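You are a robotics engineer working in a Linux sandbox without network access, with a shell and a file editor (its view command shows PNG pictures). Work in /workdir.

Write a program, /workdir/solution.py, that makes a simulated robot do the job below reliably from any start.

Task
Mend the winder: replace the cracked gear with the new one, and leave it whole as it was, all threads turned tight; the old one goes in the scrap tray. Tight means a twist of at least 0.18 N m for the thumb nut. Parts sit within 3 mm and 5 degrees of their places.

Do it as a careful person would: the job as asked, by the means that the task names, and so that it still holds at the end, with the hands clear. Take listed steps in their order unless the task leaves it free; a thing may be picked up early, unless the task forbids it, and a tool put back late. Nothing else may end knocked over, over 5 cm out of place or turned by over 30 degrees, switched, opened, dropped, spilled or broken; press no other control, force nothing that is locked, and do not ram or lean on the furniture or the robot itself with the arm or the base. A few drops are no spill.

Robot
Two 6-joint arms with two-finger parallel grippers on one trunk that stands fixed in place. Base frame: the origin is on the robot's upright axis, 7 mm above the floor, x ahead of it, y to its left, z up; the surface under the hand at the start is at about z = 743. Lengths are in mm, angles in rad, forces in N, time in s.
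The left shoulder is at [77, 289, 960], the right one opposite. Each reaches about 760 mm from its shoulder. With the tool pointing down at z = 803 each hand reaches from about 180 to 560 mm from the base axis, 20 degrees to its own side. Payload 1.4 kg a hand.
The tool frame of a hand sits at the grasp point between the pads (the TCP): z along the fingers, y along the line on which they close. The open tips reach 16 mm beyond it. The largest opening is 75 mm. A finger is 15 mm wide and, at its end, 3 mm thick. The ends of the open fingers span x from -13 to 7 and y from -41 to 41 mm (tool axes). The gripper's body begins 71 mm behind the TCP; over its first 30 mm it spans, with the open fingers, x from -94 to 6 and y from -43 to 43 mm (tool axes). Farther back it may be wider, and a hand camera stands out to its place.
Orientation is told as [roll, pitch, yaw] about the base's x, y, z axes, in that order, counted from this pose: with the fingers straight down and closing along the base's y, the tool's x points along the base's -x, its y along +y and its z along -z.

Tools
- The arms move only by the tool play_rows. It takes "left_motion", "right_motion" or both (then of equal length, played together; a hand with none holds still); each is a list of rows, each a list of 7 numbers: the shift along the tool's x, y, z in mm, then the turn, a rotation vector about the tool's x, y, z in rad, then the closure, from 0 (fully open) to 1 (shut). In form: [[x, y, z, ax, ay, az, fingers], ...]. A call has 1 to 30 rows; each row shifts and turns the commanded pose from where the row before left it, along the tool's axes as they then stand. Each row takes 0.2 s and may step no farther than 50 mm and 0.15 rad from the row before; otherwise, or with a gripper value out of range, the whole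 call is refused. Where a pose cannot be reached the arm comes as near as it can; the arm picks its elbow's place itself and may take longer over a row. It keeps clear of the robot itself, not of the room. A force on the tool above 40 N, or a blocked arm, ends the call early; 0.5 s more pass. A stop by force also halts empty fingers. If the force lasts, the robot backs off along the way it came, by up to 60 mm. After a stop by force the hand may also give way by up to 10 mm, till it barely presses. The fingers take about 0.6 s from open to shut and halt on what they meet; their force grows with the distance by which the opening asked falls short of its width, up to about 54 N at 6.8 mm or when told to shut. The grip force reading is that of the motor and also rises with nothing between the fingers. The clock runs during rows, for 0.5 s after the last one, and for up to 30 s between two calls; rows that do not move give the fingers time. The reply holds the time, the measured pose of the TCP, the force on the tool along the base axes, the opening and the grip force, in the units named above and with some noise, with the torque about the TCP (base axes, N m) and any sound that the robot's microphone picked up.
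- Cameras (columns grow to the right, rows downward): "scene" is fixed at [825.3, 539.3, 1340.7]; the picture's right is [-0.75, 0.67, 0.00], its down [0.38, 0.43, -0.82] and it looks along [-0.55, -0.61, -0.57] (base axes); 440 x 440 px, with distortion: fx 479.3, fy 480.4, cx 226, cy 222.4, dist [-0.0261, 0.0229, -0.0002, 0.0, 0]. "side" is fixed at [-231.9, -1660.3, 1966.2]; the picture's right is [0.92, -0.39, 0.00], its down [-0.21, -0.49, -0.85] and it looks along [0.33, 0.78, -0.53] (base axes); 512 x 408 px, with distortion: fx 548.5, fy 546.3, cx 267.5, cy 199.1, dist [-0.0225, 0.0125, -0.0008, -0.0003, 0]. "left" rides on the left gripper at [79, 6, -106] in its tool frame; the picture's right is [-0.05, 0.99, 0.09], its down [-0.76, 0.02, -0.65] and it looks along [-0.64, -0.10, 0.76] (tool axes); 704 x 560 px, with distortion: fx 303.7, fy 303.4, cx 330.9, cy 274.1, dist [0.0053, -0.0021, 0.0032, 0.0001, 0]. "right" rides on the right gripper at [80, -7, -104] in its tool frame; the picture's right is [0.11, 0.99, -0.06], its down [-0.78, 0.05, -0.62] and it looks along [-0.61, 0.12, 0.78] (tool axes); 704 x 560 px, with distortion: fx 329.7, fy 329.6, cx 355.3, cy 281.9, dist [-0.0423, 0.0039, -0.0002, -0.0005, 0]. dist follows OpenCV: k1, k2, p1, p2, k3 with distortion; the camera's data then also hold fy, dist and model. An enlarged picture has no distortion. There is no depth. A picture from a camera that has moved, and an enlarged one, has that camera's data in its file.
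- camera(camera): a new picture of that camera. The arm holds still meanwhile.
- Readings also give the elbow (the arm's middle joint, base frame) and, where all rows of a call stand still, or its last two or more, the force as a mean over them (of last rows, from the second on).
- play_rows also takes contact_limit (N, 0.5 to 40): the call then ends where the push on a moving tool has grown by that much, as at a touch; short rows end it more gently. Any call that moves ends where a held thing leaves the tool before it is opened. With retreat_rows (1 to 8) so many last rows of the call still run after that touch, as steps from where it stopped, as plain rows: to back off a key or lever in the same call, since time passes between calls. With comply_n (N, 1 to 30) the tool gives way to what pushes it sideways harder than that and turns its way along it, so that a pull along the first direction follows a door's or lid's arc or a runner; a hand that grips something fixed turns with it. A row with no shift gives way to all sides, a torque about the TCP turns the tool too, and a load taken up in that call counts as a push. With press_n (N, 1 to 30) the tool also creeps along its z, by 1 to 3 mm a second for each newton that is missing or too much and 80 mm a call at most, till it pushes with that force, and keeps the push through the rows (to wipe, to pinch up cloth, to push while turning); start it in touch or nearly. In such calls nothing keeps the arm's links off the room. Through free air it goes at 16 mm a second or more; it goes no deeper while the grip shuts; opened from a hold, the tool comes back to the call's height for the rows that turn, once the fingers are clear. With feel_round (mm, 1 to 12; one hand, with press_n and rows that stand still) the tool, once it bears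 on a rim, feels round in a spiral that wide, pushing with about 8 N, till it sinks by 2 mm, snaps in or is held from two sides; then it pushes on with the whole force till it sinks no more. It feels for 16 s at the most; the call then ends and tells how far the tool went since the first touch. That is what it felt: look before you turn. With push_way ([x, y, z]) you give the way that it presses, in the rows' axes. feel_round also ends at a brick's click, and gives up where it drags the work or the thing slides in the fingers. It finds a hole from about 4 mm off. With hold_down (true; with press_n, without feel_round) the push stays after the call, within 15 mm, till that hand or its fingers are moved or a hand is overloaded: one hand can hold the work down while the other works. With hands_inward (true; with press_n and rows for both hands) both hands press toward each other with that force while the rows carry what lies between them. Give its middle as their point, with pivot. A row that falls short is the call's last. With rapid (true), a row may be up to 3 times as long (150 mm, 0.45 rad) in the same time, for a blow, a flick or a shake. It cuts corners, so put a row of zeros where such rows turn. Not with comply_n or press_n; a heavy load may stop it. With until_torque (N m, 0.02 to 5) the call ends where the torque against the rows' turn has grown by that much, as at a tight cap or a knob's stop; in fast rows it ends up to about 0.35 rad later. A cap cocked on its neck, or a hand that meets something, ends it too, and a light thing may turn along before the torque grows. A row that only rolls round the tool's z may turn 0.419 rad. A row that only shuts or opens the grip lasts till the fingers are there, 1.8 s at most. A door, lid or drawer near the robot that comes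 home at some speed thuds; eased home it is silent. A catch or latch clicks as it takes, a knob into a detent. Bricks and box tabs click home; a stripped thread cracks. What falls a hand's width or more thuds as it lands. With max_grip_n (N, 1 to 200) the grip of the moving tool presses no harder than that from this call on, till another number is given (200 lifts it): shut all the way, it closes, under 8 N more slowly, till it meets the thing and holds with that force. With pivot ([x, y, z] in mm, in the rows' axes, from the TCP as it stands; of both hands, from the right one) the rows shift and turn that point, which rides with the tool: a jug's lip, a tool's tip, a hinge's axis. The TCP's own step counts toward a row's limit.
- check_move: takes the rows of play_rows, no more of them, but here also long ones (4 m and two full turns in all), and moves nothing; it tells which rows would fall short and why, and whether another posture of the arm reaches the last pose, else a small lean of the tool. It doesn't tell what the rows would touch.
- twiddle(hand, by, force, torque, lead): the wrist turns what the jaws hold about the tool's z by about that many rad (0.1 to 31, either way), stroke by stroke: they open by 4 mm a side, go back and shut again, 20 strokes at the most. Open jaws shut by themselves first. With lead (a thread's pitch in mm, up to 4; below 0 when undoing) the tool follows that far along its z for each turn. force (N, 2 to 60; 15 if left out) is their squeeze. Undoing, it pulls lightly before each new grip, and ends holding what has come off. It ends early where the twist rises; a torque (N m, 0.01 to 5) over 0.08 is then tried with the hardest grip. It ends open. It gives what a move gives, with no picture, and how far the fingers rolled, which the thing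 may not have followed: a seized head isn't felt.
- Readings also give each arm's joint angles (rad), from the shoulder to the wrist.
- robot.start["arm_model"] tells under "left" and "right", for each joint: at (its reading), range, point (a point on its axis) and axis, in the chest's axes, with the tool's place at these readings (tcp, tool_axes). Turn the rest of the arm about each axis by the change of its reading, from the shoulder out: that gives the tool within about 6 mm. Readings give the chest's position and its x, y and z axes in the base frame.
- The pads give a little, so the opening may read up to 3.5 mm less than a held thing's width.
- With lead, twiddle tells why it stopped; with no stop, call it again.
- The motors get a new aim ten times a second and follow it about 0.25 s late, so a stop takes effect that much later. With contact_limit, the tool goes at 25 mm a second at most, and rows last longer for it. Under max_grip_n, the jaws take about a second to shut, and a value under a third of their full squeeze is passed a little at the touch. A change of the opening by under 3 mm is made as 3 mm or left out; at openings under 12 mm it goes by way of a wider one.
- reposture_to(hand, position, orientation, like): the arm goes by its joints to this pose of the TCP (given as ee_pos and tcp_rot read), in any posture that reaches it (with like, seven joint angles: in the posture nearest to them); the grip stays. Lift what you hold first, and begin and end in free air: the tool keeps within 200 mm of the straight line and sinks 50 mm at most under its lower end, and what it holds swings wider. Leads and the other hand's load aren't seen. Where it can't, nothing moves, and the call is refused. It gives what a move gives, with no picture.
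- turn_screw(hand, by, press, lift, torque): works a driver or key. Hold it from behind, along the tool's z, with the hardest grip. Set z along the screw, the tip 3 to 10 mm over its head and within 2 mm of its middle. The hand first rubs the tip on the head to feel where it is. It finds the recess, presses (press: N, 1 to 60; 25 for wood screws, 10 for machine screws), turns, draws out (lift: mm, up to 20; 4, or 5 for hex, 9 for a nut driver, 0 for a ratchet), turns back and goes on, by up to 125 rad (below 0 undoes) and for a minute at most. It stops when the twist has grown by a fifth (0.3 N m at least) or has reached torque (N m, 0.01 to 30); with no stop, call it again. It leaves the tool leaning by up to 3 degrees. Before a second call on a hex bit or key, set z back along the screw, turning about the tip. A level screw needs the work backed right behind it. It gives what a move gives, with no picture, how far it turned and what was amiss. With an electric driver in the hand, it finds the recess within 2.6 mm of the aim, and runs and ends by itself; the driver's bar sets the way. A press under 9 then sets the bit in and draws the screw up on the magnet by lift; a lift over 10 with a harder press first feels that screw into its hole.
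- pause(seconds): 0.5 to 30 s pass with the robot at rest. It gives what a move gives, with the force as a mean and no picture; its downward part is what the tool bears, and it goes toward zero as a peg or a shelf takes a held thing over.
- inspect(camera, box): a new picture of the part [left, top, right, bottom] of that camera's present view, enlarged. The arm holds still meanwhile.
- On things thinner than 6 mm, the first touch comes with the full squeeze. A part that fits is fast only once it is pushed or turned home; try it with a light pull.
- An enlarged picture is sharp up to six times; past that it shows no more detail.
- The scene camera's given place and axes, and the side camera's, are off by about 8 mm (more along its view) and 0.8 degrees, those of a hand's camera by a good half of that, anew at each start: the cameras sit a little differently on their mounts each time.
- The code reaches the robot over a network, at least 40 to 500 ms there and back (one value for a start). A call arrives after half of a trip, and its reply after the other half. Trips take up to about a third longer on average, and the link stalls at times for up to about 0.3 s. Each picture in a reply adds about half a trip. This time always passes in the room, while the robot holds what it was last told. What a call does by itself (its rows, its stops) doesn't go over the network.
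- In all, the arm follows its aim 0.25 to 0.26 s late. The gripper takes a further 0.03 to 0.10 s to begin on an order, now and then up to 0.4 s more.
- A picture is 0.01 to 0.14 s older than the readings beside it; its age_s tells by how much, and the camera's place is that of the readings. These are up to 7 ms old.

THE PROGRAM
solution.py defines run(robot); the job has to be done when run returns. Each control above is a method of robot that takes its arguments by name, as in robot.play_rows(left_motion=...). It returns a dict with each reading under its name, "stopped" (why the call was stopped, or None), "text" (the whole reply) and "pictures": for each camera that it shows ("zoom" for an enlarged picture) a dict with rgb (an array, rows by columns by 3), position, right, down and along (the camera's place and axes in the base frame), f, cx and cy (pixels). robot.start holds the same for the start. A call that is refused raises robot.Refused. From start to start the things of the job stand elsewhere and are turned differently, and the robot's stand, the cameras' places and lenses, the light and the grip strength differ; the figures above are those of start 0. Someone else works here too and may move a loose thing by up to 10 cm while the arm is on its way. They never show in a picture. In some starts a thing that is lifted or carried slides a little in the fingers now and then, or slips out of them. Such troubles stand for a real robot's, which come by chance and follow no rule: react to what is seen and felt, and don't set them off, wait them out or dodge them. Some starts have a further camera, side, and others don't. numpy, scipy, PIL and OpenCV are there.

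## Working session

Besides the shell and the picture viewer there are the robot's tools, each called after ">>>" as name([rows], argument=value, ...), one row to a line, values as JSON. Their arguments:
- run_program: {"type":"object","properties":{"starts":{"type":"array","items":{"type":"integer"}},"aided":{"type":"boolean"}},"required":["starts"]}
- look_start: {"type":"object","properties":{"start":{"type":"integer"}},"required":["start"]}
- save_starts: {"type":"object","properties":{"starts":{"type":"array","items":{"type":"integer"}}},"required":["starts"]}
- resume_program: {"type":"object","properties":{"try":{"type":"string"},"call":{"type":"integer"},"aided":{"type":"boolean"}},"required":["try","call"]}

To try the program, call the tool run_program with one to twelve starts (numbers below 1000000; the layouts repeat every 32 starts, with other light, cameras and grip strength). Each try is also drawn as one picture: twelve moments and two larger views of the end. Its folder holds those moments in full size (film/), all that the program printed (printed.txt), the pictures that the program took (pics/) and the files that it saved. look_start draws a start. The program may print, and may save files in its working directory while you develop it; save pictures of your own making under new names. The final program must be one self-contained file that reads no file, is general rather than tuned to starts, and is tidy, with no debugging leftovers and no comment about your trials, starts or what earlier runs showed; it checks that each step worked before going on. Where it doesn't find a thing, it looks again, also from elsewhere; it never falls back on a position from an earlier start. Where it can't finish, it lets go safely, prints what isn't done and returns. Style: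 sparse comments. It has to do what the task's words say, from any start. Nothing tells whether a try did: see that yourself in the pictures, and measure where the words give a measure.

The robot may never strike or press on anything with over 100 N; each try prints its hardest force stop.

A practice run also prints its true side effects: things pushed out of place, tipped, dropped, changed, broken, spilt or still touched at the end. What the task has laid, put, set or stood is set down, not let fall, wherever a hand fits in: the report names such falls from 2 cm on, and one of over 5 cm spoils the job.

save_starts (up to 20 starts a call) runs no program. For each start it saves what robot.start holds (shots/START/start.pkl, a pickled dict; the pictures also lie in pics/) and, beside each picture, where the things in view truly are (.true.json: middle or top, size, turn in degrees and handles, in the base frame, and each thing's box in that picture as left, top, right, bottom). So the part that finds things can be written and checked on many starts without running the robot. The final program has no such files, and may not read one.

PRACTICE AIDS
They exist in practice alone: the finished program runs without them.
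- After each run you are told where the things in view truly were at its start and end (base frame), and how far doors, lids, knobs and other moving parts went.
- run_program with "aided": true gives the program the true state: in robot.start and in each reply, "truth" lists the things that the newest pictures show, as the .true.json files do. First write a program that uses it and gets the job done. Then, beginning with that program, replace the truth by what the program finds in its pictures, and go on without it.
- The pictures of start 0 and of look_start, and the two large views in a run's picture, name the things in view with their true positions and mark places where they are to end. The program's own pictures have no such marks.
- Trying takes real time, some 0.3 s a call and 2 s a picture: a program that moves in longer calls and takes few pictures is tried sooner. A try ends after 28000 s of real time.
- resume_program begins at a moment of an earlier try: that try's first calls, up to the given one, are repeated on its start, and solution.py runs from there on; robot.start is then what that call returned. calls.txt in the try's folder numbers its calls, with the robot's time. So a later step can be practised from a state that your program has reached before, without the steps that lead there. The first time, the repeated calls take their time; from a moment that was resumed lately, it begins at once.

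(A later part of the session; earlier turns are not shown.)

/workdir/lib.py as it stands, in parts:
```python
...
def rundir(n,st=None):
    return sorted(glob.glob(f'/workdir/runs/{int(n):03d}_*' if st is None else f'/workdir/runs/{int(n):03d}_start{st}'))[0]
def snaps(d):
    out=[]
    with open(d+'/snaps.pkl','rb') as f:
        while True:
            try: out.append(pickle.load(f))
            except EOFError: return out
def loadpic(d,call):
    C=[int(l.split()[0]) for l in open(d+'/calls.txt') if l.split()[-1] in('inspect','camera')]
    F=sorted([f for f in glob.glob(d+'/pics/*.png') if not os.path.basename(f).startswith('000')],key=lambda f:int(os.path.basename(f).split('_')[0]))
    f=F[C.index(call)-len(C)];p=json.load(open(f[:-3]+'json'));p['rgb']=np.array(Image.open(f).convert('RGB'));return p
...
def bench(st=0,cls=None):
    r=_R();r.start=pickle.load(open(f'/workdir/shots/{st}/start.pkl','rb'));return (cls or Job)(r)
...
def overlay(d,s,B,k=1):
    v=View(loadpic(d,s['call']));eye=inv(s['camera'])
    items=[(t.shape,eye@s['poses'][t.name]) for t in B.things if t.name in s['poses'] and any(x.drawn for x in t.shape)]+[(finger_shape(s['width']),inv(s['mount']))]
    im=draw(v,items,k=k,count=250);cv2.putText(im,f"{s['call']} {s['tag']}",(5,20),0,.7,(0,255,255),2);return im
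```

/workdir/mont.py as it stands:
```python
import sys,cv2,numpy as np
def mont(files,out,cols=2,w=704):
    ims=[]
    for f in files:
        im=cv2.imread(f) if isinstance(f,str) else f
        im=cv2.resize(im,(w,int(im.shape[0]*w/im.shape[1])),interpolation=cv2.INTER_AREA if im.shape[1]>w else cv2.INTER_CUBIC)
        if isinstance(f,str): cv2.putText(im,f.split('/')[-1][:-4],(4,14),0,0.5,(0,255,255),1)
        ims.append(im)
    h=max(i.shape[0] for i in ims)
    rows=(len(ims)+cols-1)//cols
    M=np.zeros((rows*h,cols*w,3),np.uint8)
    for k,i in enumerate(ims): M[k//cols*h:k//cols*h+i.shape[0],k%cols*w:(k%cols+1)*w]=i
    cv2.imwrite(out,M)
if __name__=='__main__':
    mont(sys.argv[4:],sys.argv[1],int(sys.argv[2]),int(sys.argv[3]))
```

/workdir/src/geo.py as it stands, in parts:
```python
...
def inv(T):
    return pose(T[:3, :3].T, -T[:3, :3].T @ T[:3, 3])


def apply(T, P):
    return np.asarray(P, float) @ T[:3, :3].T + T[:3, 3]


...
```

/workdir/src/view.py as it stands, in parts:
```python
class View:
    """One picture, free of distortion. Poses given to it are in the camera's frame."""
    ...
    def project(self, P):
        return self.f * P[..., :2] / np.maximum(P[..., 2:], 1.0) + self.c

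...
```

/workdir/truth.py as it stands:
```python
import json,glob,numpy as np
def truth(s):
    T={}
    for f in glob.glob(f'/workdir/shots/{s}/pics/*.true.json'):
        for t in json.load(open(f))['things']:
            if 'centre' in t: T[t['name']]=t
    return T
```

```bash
        start, axis = hand.pose, self.nut.pose[:3, 3]
        step = np.array([0, 0, PITCH / (2 * np.pi), 0, 0, 1])
        done = hand.follow([nudge(start, a * step, axis) for a in np.linspace(0, angle, int(abs(angle) / pace) + 2)[1:]], **how)
        log("turn", round(angle, 2), done, gap(hand.pose, start)[:3], round(yaw_of(hand.pose @ inv(start)), 2), hand.reading("ft_torque"), hand.reading("ft_force"))
        hand.loosen(axis, 0.4, 0.004)
        return done

    def wind_back(self, hand, grasp, end):
        """Opens, goes back round the nut and measures how high it stands."""
        hand.open(46)
        if hand.adrift:
            hand.regain_aim()
        start = yaw_of(inv(self.nut.pose) @ hand.pose @ inv(grasp))
        turns = np.linspace(start, end, int(abs(end - start) / 0.14) + 2)[1:]
        hand.follow([self.nut.pose @ at(yaw=a) @ grasp for a in turns])
        self.nut.seated = False
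        seen = self.look(hand, self.nut)
        log("nut", seen, gap(self.nut.pose, self.base.pose @ self.nut.seat)[:3], "hand", gap(hand.pose, self.nut.pose @ at(yaw=end) @ grasp) * DEG)
        self.place_nut(self.nut_height())

    def unscrew(self):
        nut = self.nut
        hand, grasp, low, high = self.stroke()
        log("stroke", hand.side, low, high, tilt_of(grasp @ pose(DOWN)))
        self.reach_for(hand, nut, at(yaw=low) @ grasp)
        for _ in range(int(70 / (high - low))):
            self.grasp(hand, nut, GRIP)
            self.turn_nut(hand, high - low)
            self.place_nut(self.nut_height() + PITCH * (high - low) / (2 * np.pi))
            if self.nut_height() > 6:
                start = hand.pose
                hand.glide(at(z=12) @ start, 4)
                log("pull", gap(hand.pose, start) * DEG)
                if gap(hand.pose, start)[2] > 4:
                    nut.pose = hand.pose @ inv(start) @ nut.pose
                    self.take(hand, nut)
                    self.lift(hand, 14)
                    return self.watch(hand, nut)
                hand.relax()
            self.wind_back(hand, grasp, low)
        raise Trouble("the thumb nut doesn't come off")

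    def start_nut(self, hand, goal):
        self.start_on(hand, goal, 0.6)

    def screw_on(self):
        nut = self.nut
        hand, grasp, low, high = self.stroke()
        self.bring(nut, self.seats(nut), self.start_nut)
E
cat > exp/e12.py <<'E'
def run(robot):
    job = Job(Spy(robot)); job.survey()
    for t in (job.tray, job.new):
        if t.lost: job.find(t)
    for t in (job.tray, job.new, job.leaflet): log('SURVEY', t.name, rel_str(job, t, True))
    checkpoint(job, 'survey')
    job.park(job.cone); job.park(job.crank); checkpoint(job, 'crank off')
    job.unscrew(); checkpoint(job, 'nut off'); job.park(job.nut); checkpoint(job, 'nut parked')
    job.park(job.bridge); job.scrap_old(); checkpoint(job, 'scrapped')
    job.refit(job.new); checkpoint(job, 'gear in')
    job.refit(job.bridge); checkpoint(job, 'bridge in')
    job.screw_on(); checkpoint(job, 'nut started')
E
./py - <<'E'
from sub import *
between('src/dev.py','def true_str','def pstr','''def rel_str(job, thing, old=False):
    P = inv(job.base.pose) @ thing.pose
    s = f"{P[:3, 3].round(1)} y{np.degrees(yaw_of(P)):.1f} t{np.degrees(tilt_of(P)):.1f}"
    t = ST['truth'].get(NAMES.get(thing.name, thing.name))
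    if t and (old or t['call'] == ST['call']) and 'wool winder base' in ST['truth']:
        Q = inv(true_pose('winder')) @ true_pose(thing.name) @ at(y=-97 * (thing.name == 'leaflet')) if thing is not job.base else true_pose('winder')
        s += f" TRUE {Q[:3, 3].round().astype(int)} y{np.degrees(yaw_of(Q)):.0f} t{t['tilt']}"
    return s
''')
sub('src/dev.py',"pstr(thing.pose), true_str(thing.name))","rel_str(self, thing))")
between('src/dev.py',"wrap_method(Hand, 'settle'","def checkpoint","")
between('src/dev.py',"def tour",None,"")
sub('src/dev.py',"things={t.name: (t.pose, t.seated)","things={t.name: (t.pose, t.seated, t.lost)")
sub('src/dev.py',"t.pose, t.seated = st","t.pose, t.seated, t.lost = st")
sub('src/dev.py',"s.note(rep)\n","s.note(rep); ST['t'] = rep.get('t', ST.get('t'))\n")
sub('src/dev.py',"round(time.time() - ST['t0']))","round(time.time() - ST['t0']), ST.get('t'))")
sub('src/dev.py',"def log(*a): print(f\"[{ST['call']}]\", *a, file=LOG, flush=True)","def log(*a): print(' '.join(' '.join(map(str, (f\"[{ST['call']}]\", *a))).split()).replace('[ ', '['), file=LOG, flush=True)")
E
./build.sh exp/e12.py
cat > exp/t_plan.py <<'E'
# offline: survey from run 15's pictures, then plan the whole job on true poses
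from lib import *
ims=[]
for st in map(int,sys.argv[2:]):
    d=rundir(15,st);B=bench(st);T=truth(st);Wt=wframe(T);t0=time.time()
    for s in snaps(d):
        if s['tag']!='wide':continue
        L=B.leaflet.pose;h=restore(B,s);B.leaflet.pose=L;h.picture=lambda:View(loadpic(d,s['call']));B.overview(h)
    for th in(B.new,B.tray):
        t=T[th.name];th.pose=B.base.pose@inv(Wt)@at(*t['centre'][:2],t['foot_top_z'][0],np.radians(t['yaw']))
    out=[f'{st} t{time.time()-t0:.0f}'];marks=[]
    def desc(p): return f"{p.hand.side[0]}{np.degrees(tilt_of(p.grasp@pose(DOWN))):.0f}/{p.cost:.1f}"
    def pick(thing,plan): out.append(thing.name[:6]+' '+desc(plan));plan.hand.held=thing;plan.hand.grip=inv(plan.grasp)
    def put(hand,goal,seated=False): hand.held.pose=goal;hand.held.seated=seated;marks.append(apply(goal,hand.held.points));hand.held=None
    B.pick=pick;B.set_down=B.scrap=put;B.fit=B.start_nut=lambda h,g:put(h,g,True)
    marks+=[apply(t.pose,t.points) for t in(B.new,B.tray,B.leaflet,B.base)]
    try:
        B.park(B.cone);B.park(B.crank);h,g,lo,hi=B.stroke();out.append(f'stroke {h.side[0]}{np.degrees(tilt_of(g@pose(DOWN))):.0f} {lo:.1f} {hi:.1f}')
        B.park(B.nut);B.park(B.bridge);B.scrap_old();B.refit(B.new);B.refit(B.bridge);B.refit(B.nut);B.refit(B.crank);B.refit(B.cone)
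    except Trouble as e: out.append('!!!'+str(e))
    print(' | '.join(out),f't{time.time()-t0:.0f}',flush=True)
    im=np.dstack([B.bare*120+B.top*60]*3).astype(np.uint8)
    for k,P in enumerate(marks):
        u,v=Terrain.cells(P).T;im[v,u]=[(0,0,255),(0,255,0),(255,0,0),(0,255,255),(255,0,255),(255,255,0)][k%6]
    cv2.imwrite(f'/tmp/p{st:02d}.png',im.transpose(1,0,2)[380:80:-1,700:150:-1])
E
(./py exp/t_plan.py x 1 3 4 5 7 > /tmp/o1 2>&1 &  ./py exp/t_plan.py x 10 12 13 14 15 > /tmp/o2 2>&1; wait); cat /tmp/o1 /tmp/o2; ./py mont.py /tmp/m.png 4 400 /tmp/p??.png
```

```text
1566 solution.py
1 t3 | cone r17/0.9 | crank r9/0.7 | stroke r0 -1.6 1.6 | thumb  r17/0.8 | bridge r17/1.3 | cracke r17/0.1 | new ge r17/0.2 | bridge r17/0.4 | thumb  r17/0.1 | crank r9/0.1 | cone r17/0.1 t11
3 t2 | cone r26/1.2 | crank r17/1.4 | stroke l11 -1.6 1.6 | thumb  l17/0.8 | bridge r9/1.7 | cracke l34/0.7 | new ge r26/0.2 | bridge r9/0.7 | thumb  l17/0.1 | crank r17/0.2 | cone r26/0.2 t11
4 t3 | cone r26/0.9 | crank r17/0.9 | stroke l0 -1.6 1.6 | thumb  r17/0.7 | bridge r26/1.5 | cracke r17/0.1 | new ge r43/0.7 | bridge r26/0.6 | thumb  r17/0.1 | crank r17/0.1 | cone r26/0.2 t12
5 t3 | cone r17/1.0 | crank l17/0.7 | stroke l11 -1.5 1.5 | thumb  l17/0.6 | bridge r17/1.3 | cracke l26/0.2 | new ge r17/0.1 | bridge r17/0.4 | thumb  l17/0.1 | crank l17/0.1 | cone r17/0.1 t12
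7 t3 | cone r17/1.0 | crank r9/0.9 | stroke l0 -1.6 1.6 | thumb  r9/0.9 | bridge r17/1.2 | cracke r17/0.1 | new ge r26/0.2 | bridge r17/0.3 | thumb  l17/0.1 | crank r9/0.2 | cone r17/0.1 t12
10 t3 | cone r17/0.9 | crank r9/1.3 | stroke l0 -1.6 1.6 | thumb  l17/0.7 | bridge r9/1.4 | cracke r17/0.1 | new ge r17/0.1 | bridge r9/0.6 | thumb  l17/0.1 | crank l9/0.3 | cone r17/0.1 t12
12 t3 | cone r17/1.3 | crank r17/1.2 | stroke l0 -1.6 1.6 | thumb  l17/0.8 | bridge r9/1.3 | cracke r17/0.1 | new ge r26/0.4 | bridge r9/0.5 | thumb  l17/0.1 | crank r17/0.2 | cone r17/0.1 t11
13 t3 | cone r17/0.6 | crank r9/1.1 | stroke l0 -1.6 1.6 | thumb  r17/0.7 | bridge r17/2.1 | cracke r17/0.1 | new ge r17/0.1 | bridge r17/0.6 | thumb  r17/0.1 | crank r9/0.1 | cone r17/0.1 t13
14 t3 | cone r17/0.9 | crank l17/0.8 | stroke l0 -1.6 1.6 | thumb  l17/0.7 | bridge r9/1.4 | cracke l26/0.2 | new ge r17/0.2 | bridge r9/0.5 | thumb  l17/0.1 | crank l17/0.1 | cone r17/0.1 t13
15 t3 | cone r17/0.8 | crank r17/0.8 | stroke l0 -1.6 1.6 | thumb  l17/0.5 | bridge r9/1.5 | cracke l34/0.3 | new ge r17/0.1 | bridge r9/0.6 | thumb  l17/0.1 | crank r17/0.1 | cone r17/0.1 t12
```

View /tmp/m.png

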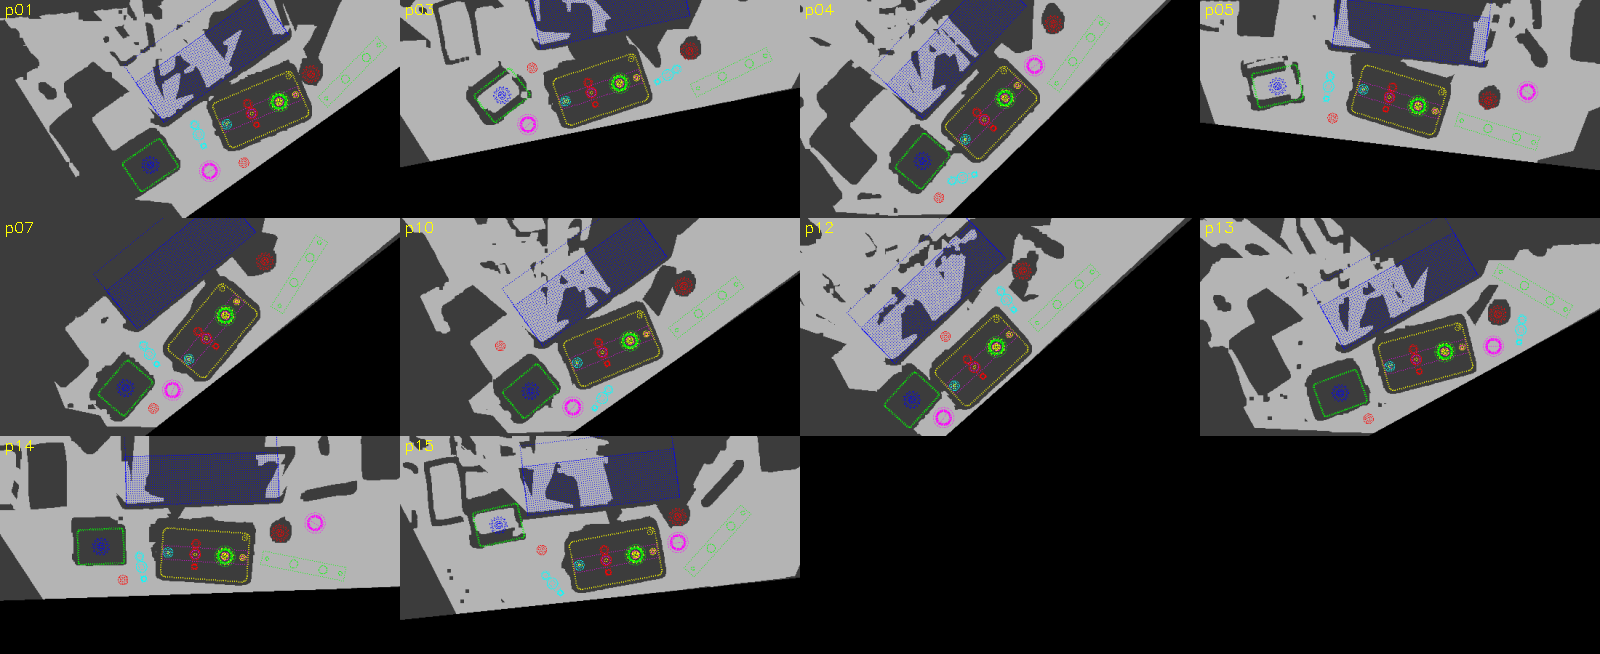

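>>> run_program(starts=[0,3,7,14], aided=true)

```text
start 0: the program crashed; ended at 471 s after 179 calls; force stops 0; side effects: none; picture: runs/016_start0/film.png
truly, at the start (base frame, mm): wool winder base middle [425.0, -14.0, 788.0], turned -75.0 degrees; large gear middle [418.0, 13.0, 779.0], turned -75.0 degrees; new gear middle [520.0, -218.0, 759.0], turned -104.0 degrees; gear bridge middle [425.0, -14.0, 780.0], turned -75.0 degrees; crank middle [418.0, 12.0, 805.0], turned -75.0 degrees; winding cone middle [439.0, -67.0, 829.0], turned -75.0 degrees; thumb nut middle [399.0, 85.0, 794.0], turned -75.0 degrees; cracked gear middle [442.0, -66.0, 779.0], turned -75.0 degrees; scrap tray top [442.0, 270.0, 747.0], turned -85.0 degrees; scrap tray middle [442.0, 270.0, 757.0], turned -85.0 degrees; leaflet middle [659.0, 37.0, 876.0], turned -79.0 degrees; pen cap middle [578.0, -317.0, 750.0], turned -46.0 degrees; felt pen middle [622.0, -275.0, 749.0], turned -46.0 degrees; thread take-up lever middle [749.0, 173.0, 1015.0], slid to 0.0 (shut 0.0, open 34.0)
truly, at the end (base frame, mm): wool winder base middle [426.0, -14.0, 788.0], turned -76.0 degrees; large gear middle [420.0, 13.0, 779.0], turned -76.0 degrees; new gear middle [520.0, -218.0, 759.0], turned -104.0 degrees; gear bridge middle [426.0, -13.0, 780.0], turned -76.0 degrees; crank middle [468.0, 162.0, 763.0], turned -90.0 degrees; winding cone middle [423.0, -221.0, 787.0], turned -90.0 degrees; thumb nut middle [459.0, 414.0, 756.0], turned -72.0 degrees; cracked gear middle [442.0, -66.0, 779.0], turned -76.0 degrees; scrap tray top [442.0, 270.0, 747.0], turned -85.0 degrees; fabric swatch middle [576.0, 452.0, 743.0], its own corners [[486.0, 479.0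, 743.0], [509.0, 393.0, 743.0], [664.0, 428.0, 743.0], [641.0, 513.0, 743.0]], 100% lying open; scrap tray middle [442.0, 270.0, 757.0], turned -85.0 degrees; empty bobbin middle [660.0, 388.0, 753.0], turned -79.0 degrees; fabric swatch middle [550.0, 579.0, 744.0], its own corners [[465.0, 619.0, 744.0], [475.0, 531.0, 745.0], [633.0, 541.0, 744.0], [624.0, 628.0, 744.0]], 100% lying open; empty bobbin middle [669.0, 341.0, 753.0], turned -79.0 degrees; bobbin tray middle [690.0, 344.0, 749.0], turned -79.0 degrees; bobbin middle [701.0, 397.0, 753.0], turned -79.0 degrees
truly, parts that move: thread take-up lever slides from 0 (shut) to 34 (open) mm: 0 at the start, 0 to 0 on the way, 0 at the end; stitch selector dial turns from 0 (shut) to 180 (open) degrees: 60 at the start, 60 to 60 on the way, 60 at the end; stitch length dial turns from 0 (shut) to 200 (open) degrees: 100 at the start, 100 to 100 on the way, 100 at the end; bobbin cover slides from 0 (shut) to 32 (open) mm: 0 at the start, 0 to 0 on the way, 0 at the end
Traceback (most recent call last):
  File "solution.py", line 1562, in run
    job.unscrew(); checkpoint(job, 'nut off'); job.park(job.nut); checkpoint(job, 'nut parked')
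                                               ~~~~~~~~^^^^^^^^^
  File "solution.py", line 1393, in park
    self.set_down(plan.hand, plan.goal)
    ~~~~~~~~~~~~~^^^^^^^^^^^^^^^^^^^^^^
  File "solution.py", line 1315, in set_down
    self.watch(hand, thing)
    ~~~~~~~~~~^^^^^^^^^^^^^
  File "solution.py", line 1255, in watch
    raise Mishap(f"the {thing.name} isn't seen", None if thing.seated or thing is hand.held else thing)
<run_path>.Mishap: the thumb nut isn't seen

start 3: the program crashed; ended at 150 s after 77 calls; force stops 0; side effects: none; picture: runs/016_start3/film.png
truly, at the start (base frame, mm): wool winder base middle [509.0, -54.0, 804.0], turned -72.0 degrees; large gear middle [501.0, -28.0, 795.0], turned -72.0 degrees; new gear middle [613.0, -299.0, 775.0], turned -94.0 degrees; gear bridge middle [509.0, -54.0, 796.0], turned -72.0 degrees; crank middle [501.0, -28.0, 821.0], turned -72.0 degrees; winding cone middle [526.0, -106.0, 845.0], turned -72.0 degrees; thumb nut middle [478.0, 43.0, 810.0], turned -72.0 degrees; cracked gear middle [529.0, -105.0, 795.0], turned -72.0 degrees; scrap tray top [495.0, 217.0, 763.0], turned -53.0 degrees; scrap tray middle [495.0, 217.0, 773.0], turned -53.0 degrees
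truly, at the end (base frame, mm): wool winder base middle [509.0, -54.0, 804.0], turned -72.0 degrees; large gear middle [500.0, -28.0, 795.0], turned -72.0 degrees; new gear middle [613.0, -299.0, 775.0], turned -94.0 degrees; gear bridge middle [509.0, -54.0, 796.0], turned -72.0 degrees; crank middle [435.0, 116.0, 779.0], turned -79.0 degrees; winding cone middle [578.0, -227.0, 803.0], turned -102.0 degrees; thumb nut middle [477.0, 43.0, 810.0], turned -72.0 degrees; cracked gear middle [529.0, -105.0, 795.0], turned -72.0 degrees; scrap tray top [495.0, 217.0, 763.0], turned -53.0 degrees; scrap tray middle [495.0, 217.0, 773.0], turned -53.0 degrees; leaflet middle [758.0, -76.0, 891.0], turned -78.0 degrees; bobbin middle [776.0, 181.0, 768.0], turned -78.0 degrees; empty bobbin middle [767.0, 228.0, 768.0], turned -78.0 degrees; fabric swatch middle [673.0, 338.0, 759.0], its own corners [[583.0, 365.0, 759.0], [606.0, 279.0, 759.0], [761.0, 315.0, 759.0], [738.0, 400.0, 759.0]], 100% lying open; empty bobbin middle [757.0, 275.0, 768.0], turned -78.0 degrees; bobbin tray middle [787.0, 231.0, 765.0], turned -78.0 degrees
truly, parts that move: stitch length dial turns from 0 (shut) to 200 (open) degrees: 100 at the start, 100 to 100 on the way, 100 at the end; stitch width dial turns from 0 (shut) to 88 (open) degrees: 0 at the start, 0 to 0 on the way, 0 at the end; needle position dial turns from 0 (shut) to 48 (open) degrees: 24 at the start, 24 to 24 on the way, 24 at the end; thread take-up lever slides from 0 (shut) to 34 (open) mm: 0 at the start, 0 to 0 on the way, 0 at the end; thread tension dial turns from 0 (shut) to 110 (open) degrees: 41.1 at the start, 41.1 to 41.1 on the way, 41.1 at the end; power switch slides from 0 (shut) to 9 (open) mm: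 -0 at the start, -0 to -0 on the way, -0 at the end
Traceback (most recent call last):
  File "solution.py", line 1562, in run
    job.unscrew(); checkpoint(job, 'nut off'); job.park(job.nut); checkpoint(job, 'nut parked')
    ~~~~~~~~~~~^^
  File "solution.py", line 1451, in unscrew
    self.reach_for(hand, nut, at(yaw=low) @ grasp)
    ~~~~~~~~~~~~~~^^^^^^^^^^^^^^^^^^^^^^^^^^^^^^^^
  File "solution.py", line 1261, in reach_for
    self.watch(hand, thing)
    ~~~~~~~~~~^^^^^^^^^^^^^
  File "solution.py", line 1255, in watch
    raise Mishap(f"the {thing.name} isn't seen", None if thing.seated or thing is hand.held else thing)
<run_path>.Mishap: the thumb nut isn't seen

start 7: the program crashed; ended at 471 s after 177 calls; force stops 0; side effects: winder worn is still touched; picture: runs/016_start7/film.png
truly, at the start (base frame, mm): wool winder base middle [440.0, -82.0, 793.0], turned -39.0 degrees; large gear middle [419.0, -66.0, 784.0], turned -39.0 degrees; new gear middle [633.0, -223.0, 764.0], turned -94.0 degrees; gear bridge middle [440.0, -82.0, 784.0], turned -39.0 degrees; crank middle [419.0, -66.0, 809.0], turned -39.0 degrees; winding cone middle [483.0, -117.0, 833.0], turned -39.0 degrees; thumb nut middle [361.0, -19.0, 798.0], turned -39.0 degrees; cracked gear middle [485.0, -114.0, 784.0], turned -39.0 degrees; scrap tray top [279.0, 155.0, 751.0], turned -40.0 degrees; scrap tray middle [279.0, 155.0, 761.0], turned -40.0 degrees; fabric swatch middle [375.0, 345.0, 748.0], its own corners [[283.0, 325.0, 748.0], [345.0, 261.0, 748.0], [464.0, 367.0, 748.0], [403.0, 430.0, 748.0]], 100% lying open; leaflet middle [648.0, 23.0, 880.0], turned -50.0 degrees; bobbin middle [541.0, 257.0, 757.0], turned -50.0 degrees; empty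 bobbin middle [511.0, 293.0, 757.0], turned -50.0 degrees; empty bobbin middle [480.0, 330.0, 757.0], turned -50.0 degrees; bobbin tray middle [527.0, 306.0, 753.0], turned -50.0 degrees
truly, at the end (base frame, mm): wool winder base middle [440.0, -82.0, 793.0], turned -39.0 degrees; large gear middle [419.0, -66.0, 784.0], turned -39.0 degrees; new gear middle [633.0, -223.0, 764.0], turned -94.0 degrees; gear bridge middle [592.0, -328.0, 751.0], turned -39.0 degrees; crank middle [378.0, 90.0, 767.0], turned -54.0 degrees; winding cone middle [562.0, -213.0, 791.0], turned -61.0 degrees; thumb nut middle [270.0, 26.0, 757.0], turned -66.0 degrees; cracked gear middle [484.0, -114.0, 835.0], turned -38.0 degrees; scrap tray top [279.0, 155.0, 751.0], turned -40.0 degrees; leaflet middle [648.0, 23.0, 880.0], turned -50.0 degrees; fabric swatch middle [375.0, 345.0, 748.0], its own corners [[283.0, 325.0, 748.0], [345.0, 261.0, 748.0], [464.0, 367.0, 748.0], [403.0, 430.0, 748.0]], 100% lying open; tailor chalk middle [351.0, 578.0, 751.0], turned 27.0 degrees; scrap tray middle [279.0, 155.0, 761.0], turned -40.0 degrees; ruler middle [229.0, 615.0, 749.0], turned 34.0 degrees; empty bobbin middle [511.0, 293.0, 757.0], turned -50.0 degrees; reverse lever middle [799.0, 7.0, 907.0], slid to -0.0 (shut 0.0, open 20.0)
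truly, parts that move: bobbin cover slides from 0 (shut) to 32 (open) mm: 0 at the start, 0 to 0 on the way, 0 at the end; reverse lever slides from 0 (shut) to 20 (open) mm: -0 at the start, -0 to -0 on the way, -0 at the end
Traceback (most recent call last):
  File "solution.py", line 1563, in run
    job.park(job.bridge); job.scrap_old(); checkpoint(job, 'scrapped')
                          ~~~~~~~~~~~~~^^
  File "solution.py", line 1415, in scrap_old
    self.bring(self.old, [self.tray.pose @ at(z=TRAY_FLOOR, yaw=k * np.pi / 4) for k in range(8)], self.scrap)
    ~~~~~~~~~~^^^^^^^^^^^^^^^^^^^^^^^^^^^^^^^^^^^^^^^^^^^^^^^^^^^^^^^^^^^^^^^^^^^^^^^^^^^^^^^^^^^^^^^^^^^^^^^^
  File "solution.py", line 1411, in bring
    self.pick(thing, plan)
    ~~~~~~~~~^^^^^^^^^^^^^
  File "solution.py", line 1296, in pick
    self.watch(plan.hand, thing)
    ~~~~~~~~~~^^^^^^^^^^^^^^^^^^
  File "solution.py", line 1255, in watch
    raise Mishap(f"the {thing.name} isn't seen", None if thing.seated or thing is hand.held else thing)
<run_path>.Mishap: the cracked gear isn't seen

start 14: the program crashed; ended at 420 s after 157 calls; force stops 0; side effects: winder nut is still touched; picture: runs/016_start14/film.png
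truly, at the start (base frame, mm): wool winder base middle [427.0, -61.0, 795.0], turned -92.0 degrees; large gear middle [428.0, -34.0, 786.0], turned -92.0 degrees; new gear middle [494.0, -265.0, 766.0], turned -59.0 degrees; gear bridge middle [427.0, -61.0, 786.0], turned -92.0 degrees; crank middle [428.0, -34.0, 811.0], turned -92.0 degrees; winding cone middle [426.0, -116.0, 835.0], turned -92.0 degrees; thumb nut middle [430.0, 41.0, 800.0], turned -92.0 degrees; cracked gear middle [429.0, -116.0, 786.0], turned -92.0 degrees; scrap tray top [441.0, 226.0, 753.0], turned -86.0 degrees; scrap tray middle [441.0, 226.0, 763.0], turned -86.0 degrees; leaflet middle [662.0, -41.0, 882.0], turned -85.0 degrees
truly, at the end (base frame, mm): wool winder base middle [427.0, -60.0, 795.0], turned -91.0 degrees; large gear middle [427.0, -33.0, 786.0], turned -91.0 degrees; new gear middle [494.0, -265.0, 766.0], turned -59.0 degrees; gear bridge middle [427.0, -61.0, 786.0], turned -91.0 degrees; crank middle [401.0, -235.0, 769.0], turned -99.0 degrees; winding cone middle [494.0, -429.0, 793.0], turned -107.0 degrees; thumb nut middle [430.0, 42.0, 827.0], turned 117.0 degrees; cracked gear middle [429.0, -115.0, 786.0], turned -91.0 degrees; scrap tray top [441.0, 226.0, 753.0], turned -86.0 degrees; scrap tray middle [441.0, 226.0, 763.0], turned -86.0 degrees; leaflet middle [662.0, -41.0, 882.0], turned -85.0 degrees; bobbin cover middle [766.0, 73.0, 821.0], slid to 0.0 (shut 0.0, open 32.0); empty bobbin middle [729.0, 265.0, 759.0], turned -43.0 degrees; accessory drawer middle [801.0, -41.0, 778.0], slid to 0.0 (shut 0.0, open 95.0); empty bobbin middle [764.0, 232.0, 759.0], turned -43.0 degrees; felt pen middle [606.0, -382.0, 755.0], turned 13.0 degrees
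truly, parts that move: bobbin cover slides from 0 (shut) to 32 (open) mm: 0 at the start, 0 to 0 on the way, 0 at the end; thread tension dial turns from 0 (shut) to 110 (open) degrees: 41.1 at the start, 41.1 to 41.1 on the way, 41.1 at the end; stitch selector dial turns from 0 (shut) to 180 (open) degrees: 60 at the start, 60 to 60 on the way, 60 at the end; stitch length dial turns from 0 (shut) to 200 (open) degrees: 100 at the start, 100 to 100 on the way, 100 at the end; reverse lever slides from 0 (shut) to 20 (open) mm: -0 at the start, -0 to -0 on the way, -0 at the end; needle position dial turns from 0 (shut) to 48 (open) degrees: 24 at the start, 24 to 24 on the way, 24 at the end; accessory drawer slides from 0 (shut) to 95 (open) mm: 0 at the start, 0 to 0 on the way, 0 at the end; sewing pedal turns from 0 (shut) to 12 (open) degrees: -0 at the start, -0 to -0 on the way, -0 at the end
Traceback (most recent call last):
  File "solution.py", line 1562, in run
    job.unscrew(); checkpoint(job, 'nut off'); job.park(job.nut); checkpoint(job, 'nut parked')
                                               ~~~~~~~~^^^^^^^^^
  File "solution.py", line 1390, in park
    raise Trouble(f"there is no room for the {thing.name}")
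<run_path>.Trouble: there is no room for the thumb nut
```

```bash
cd /workdir; for s in 0 3 7 14; do echo == $s; grep -E "SURVEY|square|recogn|TEXT|CHECK" runs/016_start$s/log.txt | cut -c1-200 | head -14; tail -3 runs/016_start$s/log.txt; done; echo; sed -n '18,75p' runs/016_start7/log.txt
```

```text
== 0
[24] recognise scrap tray 0.82 120.636086 [438.89 274.32 743.55]
[39] recognise new gear 0.65 125.279755 [516.98 -213.24 743.53]
[40] square [0.25 0.22 0.34 0.36 0.2 0.23 0.73]
[40] SURVEY scrap tray [-269.8 86.9 0.9] y170.4 t0.3 TRUE [-270 90 0] y-10 t0
[40] SURVEY new gear [221.8 40.7 0.9] y152.0 t0.2 TRUE [222 39 0] y-29 t0
[40] SURVEY leaflet [4.5 148.3 0. ] y-3.0 t0.0 TRUE [5 142 0] y-4 t0
[40] CHECKPOINT survey 52 59.4
[73] CHECKPOINT crank off 113 140.0
[170] CHECKPOINT nut off 464 454.2
[174] set down [6.03 -1.05 -0.98 -0.22 0.03 -1.26]
[178] LOOK left thumb nut False M 0.01 [6.6 -1. 0.2 0. -0. -0.8] [-397.5 113.6 -1. ] y-23.8 t0.0 TRUE [-407 136 -9] y4 t55
[179] LOOK left thumb nut False M 0.16 [12.8 20.7 -1.1 -0. 0.1 -3. ] [-397.5 113.6 -1. ] y-23.8 t0.0 TRUE [-407 136 -9] y4 t55
== 3
[23] recognise scrap tray 0.85 119.69082 [498.41 219.65 757.45]
[26] recognise new gear 0.58 123.5672 [620.23 -295.23 756.99]
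[27] square [0.19 0.25 0.42 0.32 0.17 0.31 0.66]
[36] SURVEY scrap tray [-261.8 69.6 1. ] y-161.0 t0.2 TRUE [-262 70 0] y19 t0
[36] SURVEY new gear [265.3 23.4 0.5] y158.2 t0.3 TRUE [265 23 0] y-22 t0
[36] SURVEY leaflet [88.4 139.8 0. ] y-5.6 t0.0 TRUE [88 134 0] y-6 t0
[36] CHECKPOINT survey 50 59.3
[71] CHECKPOINT crank off 112 132.9
[71] stroke left -1.6 1.6 0.2
[76] LOOK left thumb nut False W 0.74 [0.4 0.1 -1.4 -0.1 0.5 -0.1] M 0.36 [0.1 -0.2 -0.2 0. -0.4 -4.6] [-102. -0. 41.] y0.0 t0.0 TRUE [-102 0 41] y0 t0
[77] LOOK left thumb nut False W 0.74 [-0.1 -0. -0.1 -0.1 0.1 -0. ] M 0.40 [0.1 -0.1 -0.2 0.2 -0.4 0.1] [-102. -0. 41.] y0.0 t0.0 TRUE [-102 0 41] y0 t0
== 7
[23] recognise scrap tray 0.89 94.80279 [294.02 156.77 746.46]
[40] recognise new gear 0.62 102.181366 [640.97 -227.26 746.23]
[41] square [0.27 0.2 0.34 0.31 0.2 0.23 0.65]
[41] SURVEY scrap tray [-274.1 84.4 0.8] y178.5 t0.3 TRUE [-274 83 0] y-1 t0
[41] SURVEY new gear [238.3 11.6 0.6] y124.6 t0.2 TRUE [239 12 0] y-55 t0
[41] SURVEY leaflet [82.8 120.1 0. ] y-11.4 t0.0 TRUE [77 117 0] y-11 t0
[41] CHECKPOINT survey 62 70.4
[75] CHECKPOINT crank off 125 154.5
[146] CHECKPOINT nut off 399 392.7
[154] CHECKPOINT nut parked 418 409.4
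[175] lift 0 [0.89 -0.27 -1.03 -0.08 0.07 -0.16]
[176] LOOK right cracked gear False W 0.70 [0.2 -0.5 -0.1 0.1 -0. -0.1] M 0.44 [-0.5 0.2 0.5 0. -0. 0.4] [54.5 -0.9 71.2] y0.2 t0.0 TRUE [54 3 72] y1 t0
[177] LOOK right cracked gear False W 0.77 [0.1 0.2 0.1 0. -0. 0. ] M 0.42 [-0.4 0.1 0.2 -0.3 0.6 0.4] [54.5 -0.7 71.2] y0.2 t0.1 TRUE [54 3 72] y1 t0
== 14
[25] recognise scrap tray 0.87 108.345604 [458.37 223.44 747.18]
[40] recognise new gear 0.59 111.38264 [491.31 -269.2 747.54]
[41] square [0.59 0.26 0.18 0.32 0.3 0.21 0.23]
[41] SURVEY scrap tray [-287.1 5.7 0.8] y-175.0 t0.3 TRUE [-287 4 0] y6 t0
[41] SURVEY new gear [202.2 71.8 1.1] y32.8 t0.4 TRUE [202 74 0] y33 t0
[41] SURVEY leaflet [-15.3 140.7 0. ] y5.6 t0.0 TRUE [-16 138 0] y7 t0
[41] CHECKPOINT survey 56 63.7
[75] CHECKPOINT crank off 122 148.1
[157] CHECKPOINT nut off 466 419.6
[156] lift 0 [-0.29 -0.34 3.35 -0.32 -0.56 0.4 ]
[157] LOOK left thumb nut True W 0.76 [-0.2 -3.7 0.7 0.4 -0.3 0.1] M 0.48 [0.6 3.7 0.2 -1.5 0.5 1. ] [-102.6 0.8 66.8] y0.2 t1.6 TRUE [-102 1 67] y-152 t1
[157] CHECKPOINT nut off 466 419.6

[49] LOOK right cone True W 0.71 [0.4 -0.2 0. -0. 0. 0. ] M 0.58 [-0.1 0.2 -0.1 0.1 0.1 0.4] [55. 0. 42.] y-0.2 t0.0 TRUE [55 0 42] y0 t0
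[49] reach miss [-1.89 -0.13 -2.76 -0.13 0.53 0.05]
[51] LOOK right cone True W 0.71 [-0.1 0.2 -0.3 -0. 0.1 0. ] M 0.59 [-0.1 0.2 -0.1 0. 0.1 0.3] [55. 0. 42.] y-0.3 t0.0 TRUE [55 0 42] y0 t0
[51] reach miss [-0.66 -0.4 -0.7 0.11 -0.12 -0.03]
[53] lift 0 [-0.13 -0.12 0.51 0.14 -0.06 0.03]
[54] LOOK right cone True W 0.73 [-0.3 -0.3 -0.4 0.1 0.2 -0. ] M 0.60 [0.1 0.6 -0.2 0. 0.1 0.5] [55. -0.1 69.7] y0.2 t0.4 TRUE [55 0 70] y0 t0
[56] LOOK right cone True M 0.63 [0. 0. 0. 0. -0. -0.3] [176.3 -26.2 24.1] y-22.6 t0.3 TRUE [175 -26 25] y-22 t0
[57] set down [2.9 0.46 -0.91 0.08 -0.55 0.14]
[61] LOOK right cone True M 0.59 [-0.6 0.3 0.5 0. 0.2 0.3] [177.3 -25.9 -0.4] y-22.0 t0.2 TRUE [177 -25 0] y-22 t0
[63] LOOK right crank True W 0.70 [-0.1 -1.6 -0. 0. 0. 0.1] M 0.60 [0.2 0.1 -0.2 0. 0. -0.1] [-27. -0. 42.] y0.1 t0.0 TRUE [-26 -1 42] y0 t0
[65] LOOK right crank True W 0.69 [0.8 -1.6 -0.1 0.1 -0. 0. ] M 0.68 [0.2 0.1 -0.1 -0. 0. -0.2] [-27. -0. 42.] y0.2 t0.0 TRUE [-26 -1 42] y0 t0
[65] reach miss [-0.38 1.34 0.6 0.13 -0.11 0.1 ]
[67] lift 0 [-1.37 -1.08 -2.78 -0.2 0.3 0.02]
[68] LOOK right crank True W 0.71 [-0.1 -0.5 -0.1 0. 0.1 0.2] M 0.66 [0.5 -0.3 0.1 0.1 -0. 0.1] [-25.9 1.4 73.6] y0.2 t0.3 TRUE [-26 1 74] y0 t0
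[70] LOOK right crank True M 0.61 [0. 0.1 -0. 0.1 0. 0. ] [-165. 94.3 24.2] y-14.1 t0.9 TRUE [-164 93 24] y-14 t1
[71] set down [2.49 2.7 -0.1 0.59 -0.5 0.13]
[75] LOOK right crank True M 0.65 [-0.1 0.5 -0. 0.3 0.1 0. ] [-160.2 96. -0.1] y-14.8 t0.3 TRUE [-156 95 0] y-15 t0
[75] CHECKPOINT crank off 125 154.5
[75] stroke left -1.6 1.6 0.0
[80] LOOK left thumb nut True W 0.72 [-1.3 1.3 -1.3 -0.4 0.6 -0.2] M 0.58 [0.2 0.1 -0.5 0.1 -0.6 1. ] [-102. -0. 41.] y0.0 t0.0 TRUE [-101 -1 41] y0 t0
[82] LOOK left thumb nut True W 0.71 [0.7 0.6 -0.1 -0.2 0.2 0. ] M 0.51 [-0.2 -0. -0.7 0.2 -0.3 1.2] [-102. -0. 41.] y0.0 t0.0 TRUE [-101 -1 41] y0 t0
[82] reach miss [-1.06 -0.22 -3.65 0.52 0.1 -0.23]
[84] LOOK left thumb nut True W 0.71 [-0.2 -0.3 -0.1 -0.1 0.1 -0.2] M 0.48 [-0.1 0. -0.6 0.2 -0.3 0.2] [-102. -0. 41.] y0.0 t0.0 TRUE [-101 -1 41] y0 t0
[84] reach miss [-0. 0.72 -1.49 0.15 0.02 0.19]
[86] LOOK left thumb nut True W 0.70 [0.9 0.6 0. -0.1 0.1 0.1] M 0.48 [-0.3 -0. -0.7 0.3 -0.3 0.9] [-102. -0. 41.] y0.0 t0.0 TRUE [-101 -1 41] y0 t0
[86] reach miss [-0.24 0.45 -0.02 0.11 -0.21 0.09]
[88] turn 3.2 True [-0.32 2.57 0.96] -3.1 [0.02 0.13 -0.09] [2.3 -1.1 0.6]
[91] LOOK left thumb nut True W 0.75 [0. 0.5 -0.6 -0.2 0.1 0.1] M 0.55 [-0.5 -0.1 -0.9 0.2 -0.1 0.1] [-102.3 -0.4 40.7] y0.1 t0.2 TRUE [-101 -1 42] y-176 t0
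[91] nut True [-0.5 -0.15 -0.29] hand [0.94 4.19 -4.01 0.68 0.17 0.09]
[93] turn 3.2 True [-4.55 -2.43 0.64] -3.1 [-0.28 -0.23 -0.06] [1.2 0.5 0.7]
[96] LOOK left thumb nut True W 0.75 [0. 0.2 -0.2 -0.3 0.1 0. ] M 0.48 [-0.6 0.1 -0.4 0.2 0. -1.7] [-102.5 -0.3 41.2] y-1.7 t0.2 TRUE [-102 -1 43] y6 t0
[96] nut True [-0.56 0.06 0.22] hand [1.11 3.18 -4.38 0.57 0.08 1.71]
[98] turn 3.2 True [-4.15 -1.64 0.57] -3.11 [-0.16 -0.11 -0.08] [0.7 0.7 3.1]
[101] LOOK left thumb nut True W 0.73 [0.4 0.1 -0.3 -0.2 0.1 0.1] M 0.51 [-0.7 0. -0. 0.2 0.1 -0.2] [-102.5 -0.4 41.8] y-0.2 t0.2 TRUE [-102 -1 43] y-172 t0
[101] nut True [-0.66 0.02 0.84] hand [0.89 4.08 -5.28 0.56 0.37 0.66]
[103] turn 3.2 True [-5.06 -1.83 1.03] -3.11 [-0.18 -0.1 -0.03] [1.4 0.4 0.6]
[106] LOOK left thumb nut True W 0.73 [-0.7 -0.4 -0.2 -0.2 0.1 -0.2] M 0.48 [-0.5 0.2 0.1 0.2 0.1 -1.9] [-102.5 -0.2 42.6] y-1.9 t0.2 TRUE [-102 -1 44] y9 t0
[106] nut True [-0.51 0.17 1.56] hand [-0.23 2.44 -5.35 0.37 0.31 1.92]
[108] turn 3.2 True [-1.49 1.45 0.78] -3.11 [-0.2 -0.17 -0.06] [-0.2 1.3 2.2]
[111] LOOK left thumb nut False W 0.73 [0.2 -0.1 -0.4 -0.2 0.2 0. ] M 0.41 [-0.5 -0.1 -0.1 -0.2 -0.1 1.2] [-102. -0. 43.2] y0.0 t0.0 TRUE [-102 -1 45] y-170 t0
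[111] nut False [0. 0. 2.19] hand [0.01 1.31 -4.96 0.37 0.44 -0.01]
[113] turn 3.2 True [-2.31 0.52 0.62] -3.11 [-0.28 -0.16 -0.04] [0. 1.7 1.8]
[116] LOOK left thumb nut True W 0.73 [0.2 -0.2 0. -0.1 0.1 -0. ] M 0.47 [-0.6 -0.4 -0.5 -0.4 -0.1 1.3] [-102.2 -0.7 43.3] y1.3 t0.4 TRUE [-102 -1 45] y12 t0
[116] nut True [-0.64 -0.43 2.34] hand [1.31 3.26 -3.67 0.95 0.33 -1.29]
[118] turn 3.2 True [-4.74 -0.98 0.86] -3.11 [-0.28 -0.17 -0.06] [1.6 0.3 1.9]
[121] LOOK left thumb nut True W 0.74 [-0.2 -0.2 -0.2 -0.2 0.2 0. ] M 0.50 [-0.5 -0.2 0.2 -0.3 -0.2 1.9] [-102.3 -0.5 44.2] y1.9 t0.4 TRUE [-102 -1 46] y-167 t0
[121] nut True [-0.5 -0.21 3.16] hand [0.04 2.36 -5.52 0.77 0.77 -1.87]
[123] turn 3.2 True [-1.72 1.06 0.87] -3.11 [-0.25 -0.15 -0.05] [1.6 -0.4 3.1]
[126] LOOK left thumb nut True W 0.75 [0.4 0.5 0. -0.1 0.1 0.1] M 0.49 [-0.7 -0.3 -0.2 -0.2 -0.1 1.6] [-102.3 -0.7 44.6] y1.6 t0.3 TRUE [-102 -1 46] y14 t0
[126] nut True [-0.68 -0.31 3.59] hand [1.08 2.93 -4.32 0.85 0.43 -1.71]
[128] turn 3.2 True [-3.71 -0.92 0.34] -3.11 [-0.23 -0.1 0. ] [2.6 -0.9 1.3]
[131] LOOK left thumb nut True W 0.75 [-0.1 -0.2 -0.2 -0.2 0. -0. ] M 0.53 [-0.5 -0.1 0.3 -0.2 -0.1 0.8] [-102.3 -0.4 45.5] y0.8 t0.2 TRUE [-102 -1 47] y-164 t0
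[131] nut True [-0.5 -0.1 4.5] hand [0.61 2.91 -4.38 0.77 0.46 -0.94]
[133] turn 3.2 True [-3.44 -0.08 0.84] -3.11 [-0.25 -0.19 -0.05] [3.7 -2.1 2.3]
[136] LOOK left thumb nut True W 0.74 [0.2 0.2 -0.2 -0.1 0.1 0. ] M 0.50 [-0.4 0.1 0.2 -0.1 -0.2 0.6] [-102.3 -0.2 46.3] y0.6 t0.2 TRUE [-102 -1 48] y18 t0
[136] nut True [-0.37 0.1 5.35] hand [0.72 2.15 -5.33 0.5 0.6 -0.89]
[138] turn 3.2 True [-3.17 -0.39 0.93] -3.11 [-0.21 -0.19 -0.03] [0.8 0.6 2.1]
[141] LOOK left thumb nut True W 0.74 [0.3 0.1 0.1 -0.1 0. 0. ] M 0.48 [-0.4 0.1 0. 0. -0.1 0.5] [-102.4 -0.2 47. ] y0.5 t0.1 TRUE [-102 -1 48] y-160 t0
```

```bash
cd /workdir && tail -9 runs/016_start0/log.txt; sed -n '170,180p' runs/016_start0/calls.txt; cat > /tmp/a.py <<'E'
from lib import *
ims=[]
for st,cs in((0,(170,173,179)),(3,(76,)),(7,(111,)),(14,(157,))):
    d=rundir(16,st);S={s['call']:s for s in snaps(d)};B=bench(st)
    for c in cs:
        im=overlay(d,S[c],B,2);v=View(loadpic(d,c));u=v.project(apply(inv(S[c]['camera'])@S[c]['poses']['thumb nut'],(0,0,10)))*2
        ims.append(im if c==179 else cv2.getRectSubPix(im,(500,400) if c!=173 else (800,640),tuple(map(float,u))))
mont(ims,'/tmp/m.png',3,500)
E
./py /tmp/a.py
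```

```text
[168] pull [0.18 0.39 10.58 0.03 0.06 -0.29]
[169] lift 0 [-1.19 0.42 0.83 -0.08 -0.24 0.46]
[170] LOOK left thumb nut True W 0.78 [-0.6 -1.2 0.5 -0.2 0.1 -0.1] M 0.45 [0.9 1.2 1. 1.1 -0.3 1.4] [-101.6 1.4 71.8] y0.6 t1.0 TRUE [-102 2 72] y61 t0
[170] CHECKPOINT nut off 464 454.2
[172] LOOK left thumb nut False M 0.44 [1. 0.1 -1.7 -1.1 0. -0.8] [-405. 111. 19.5] y-22.9 t0.9 TRUE [-403 111 18] y38 t2
[173] LOOK left thumb nut True M 0.52 [1. 0. -1.8 -1.2 0.1 0.1] [-404.8 112. 17.7] y-22.8 t1.1 TRUE [-403 111 18] y38 t2
[174] set down [6.03 -1.05 -0.98 -0.22 0.03 -1.26]
[178] LOOK left thumb nut False M 0.01 [6.6 -1. 0.2 0. -0. -0.8] [-397.5 113.6 -1. ] y-23.8 t0.0 TRUE [-407 136 -9] y4 t55
[179] LOOK left thumb nut False M 0.16 [12.8 20.7 -1.1 -0. 0.1 -3. ] [-397.5 113.6 -1. ] y-23.8 t0.0 TRUE [-407 136 -9] y4 t55
170 454.4 s inspect
171 461.8 s play_rows
172 462.0 s inspect
173 462.3 s inspect
174 466.5 s play_rows
175 467.4 s play_rows
176 468.7 s play_rows
177 470.5 s play_rows
178 470.7 s inspect
179 471.0 s inspect
```

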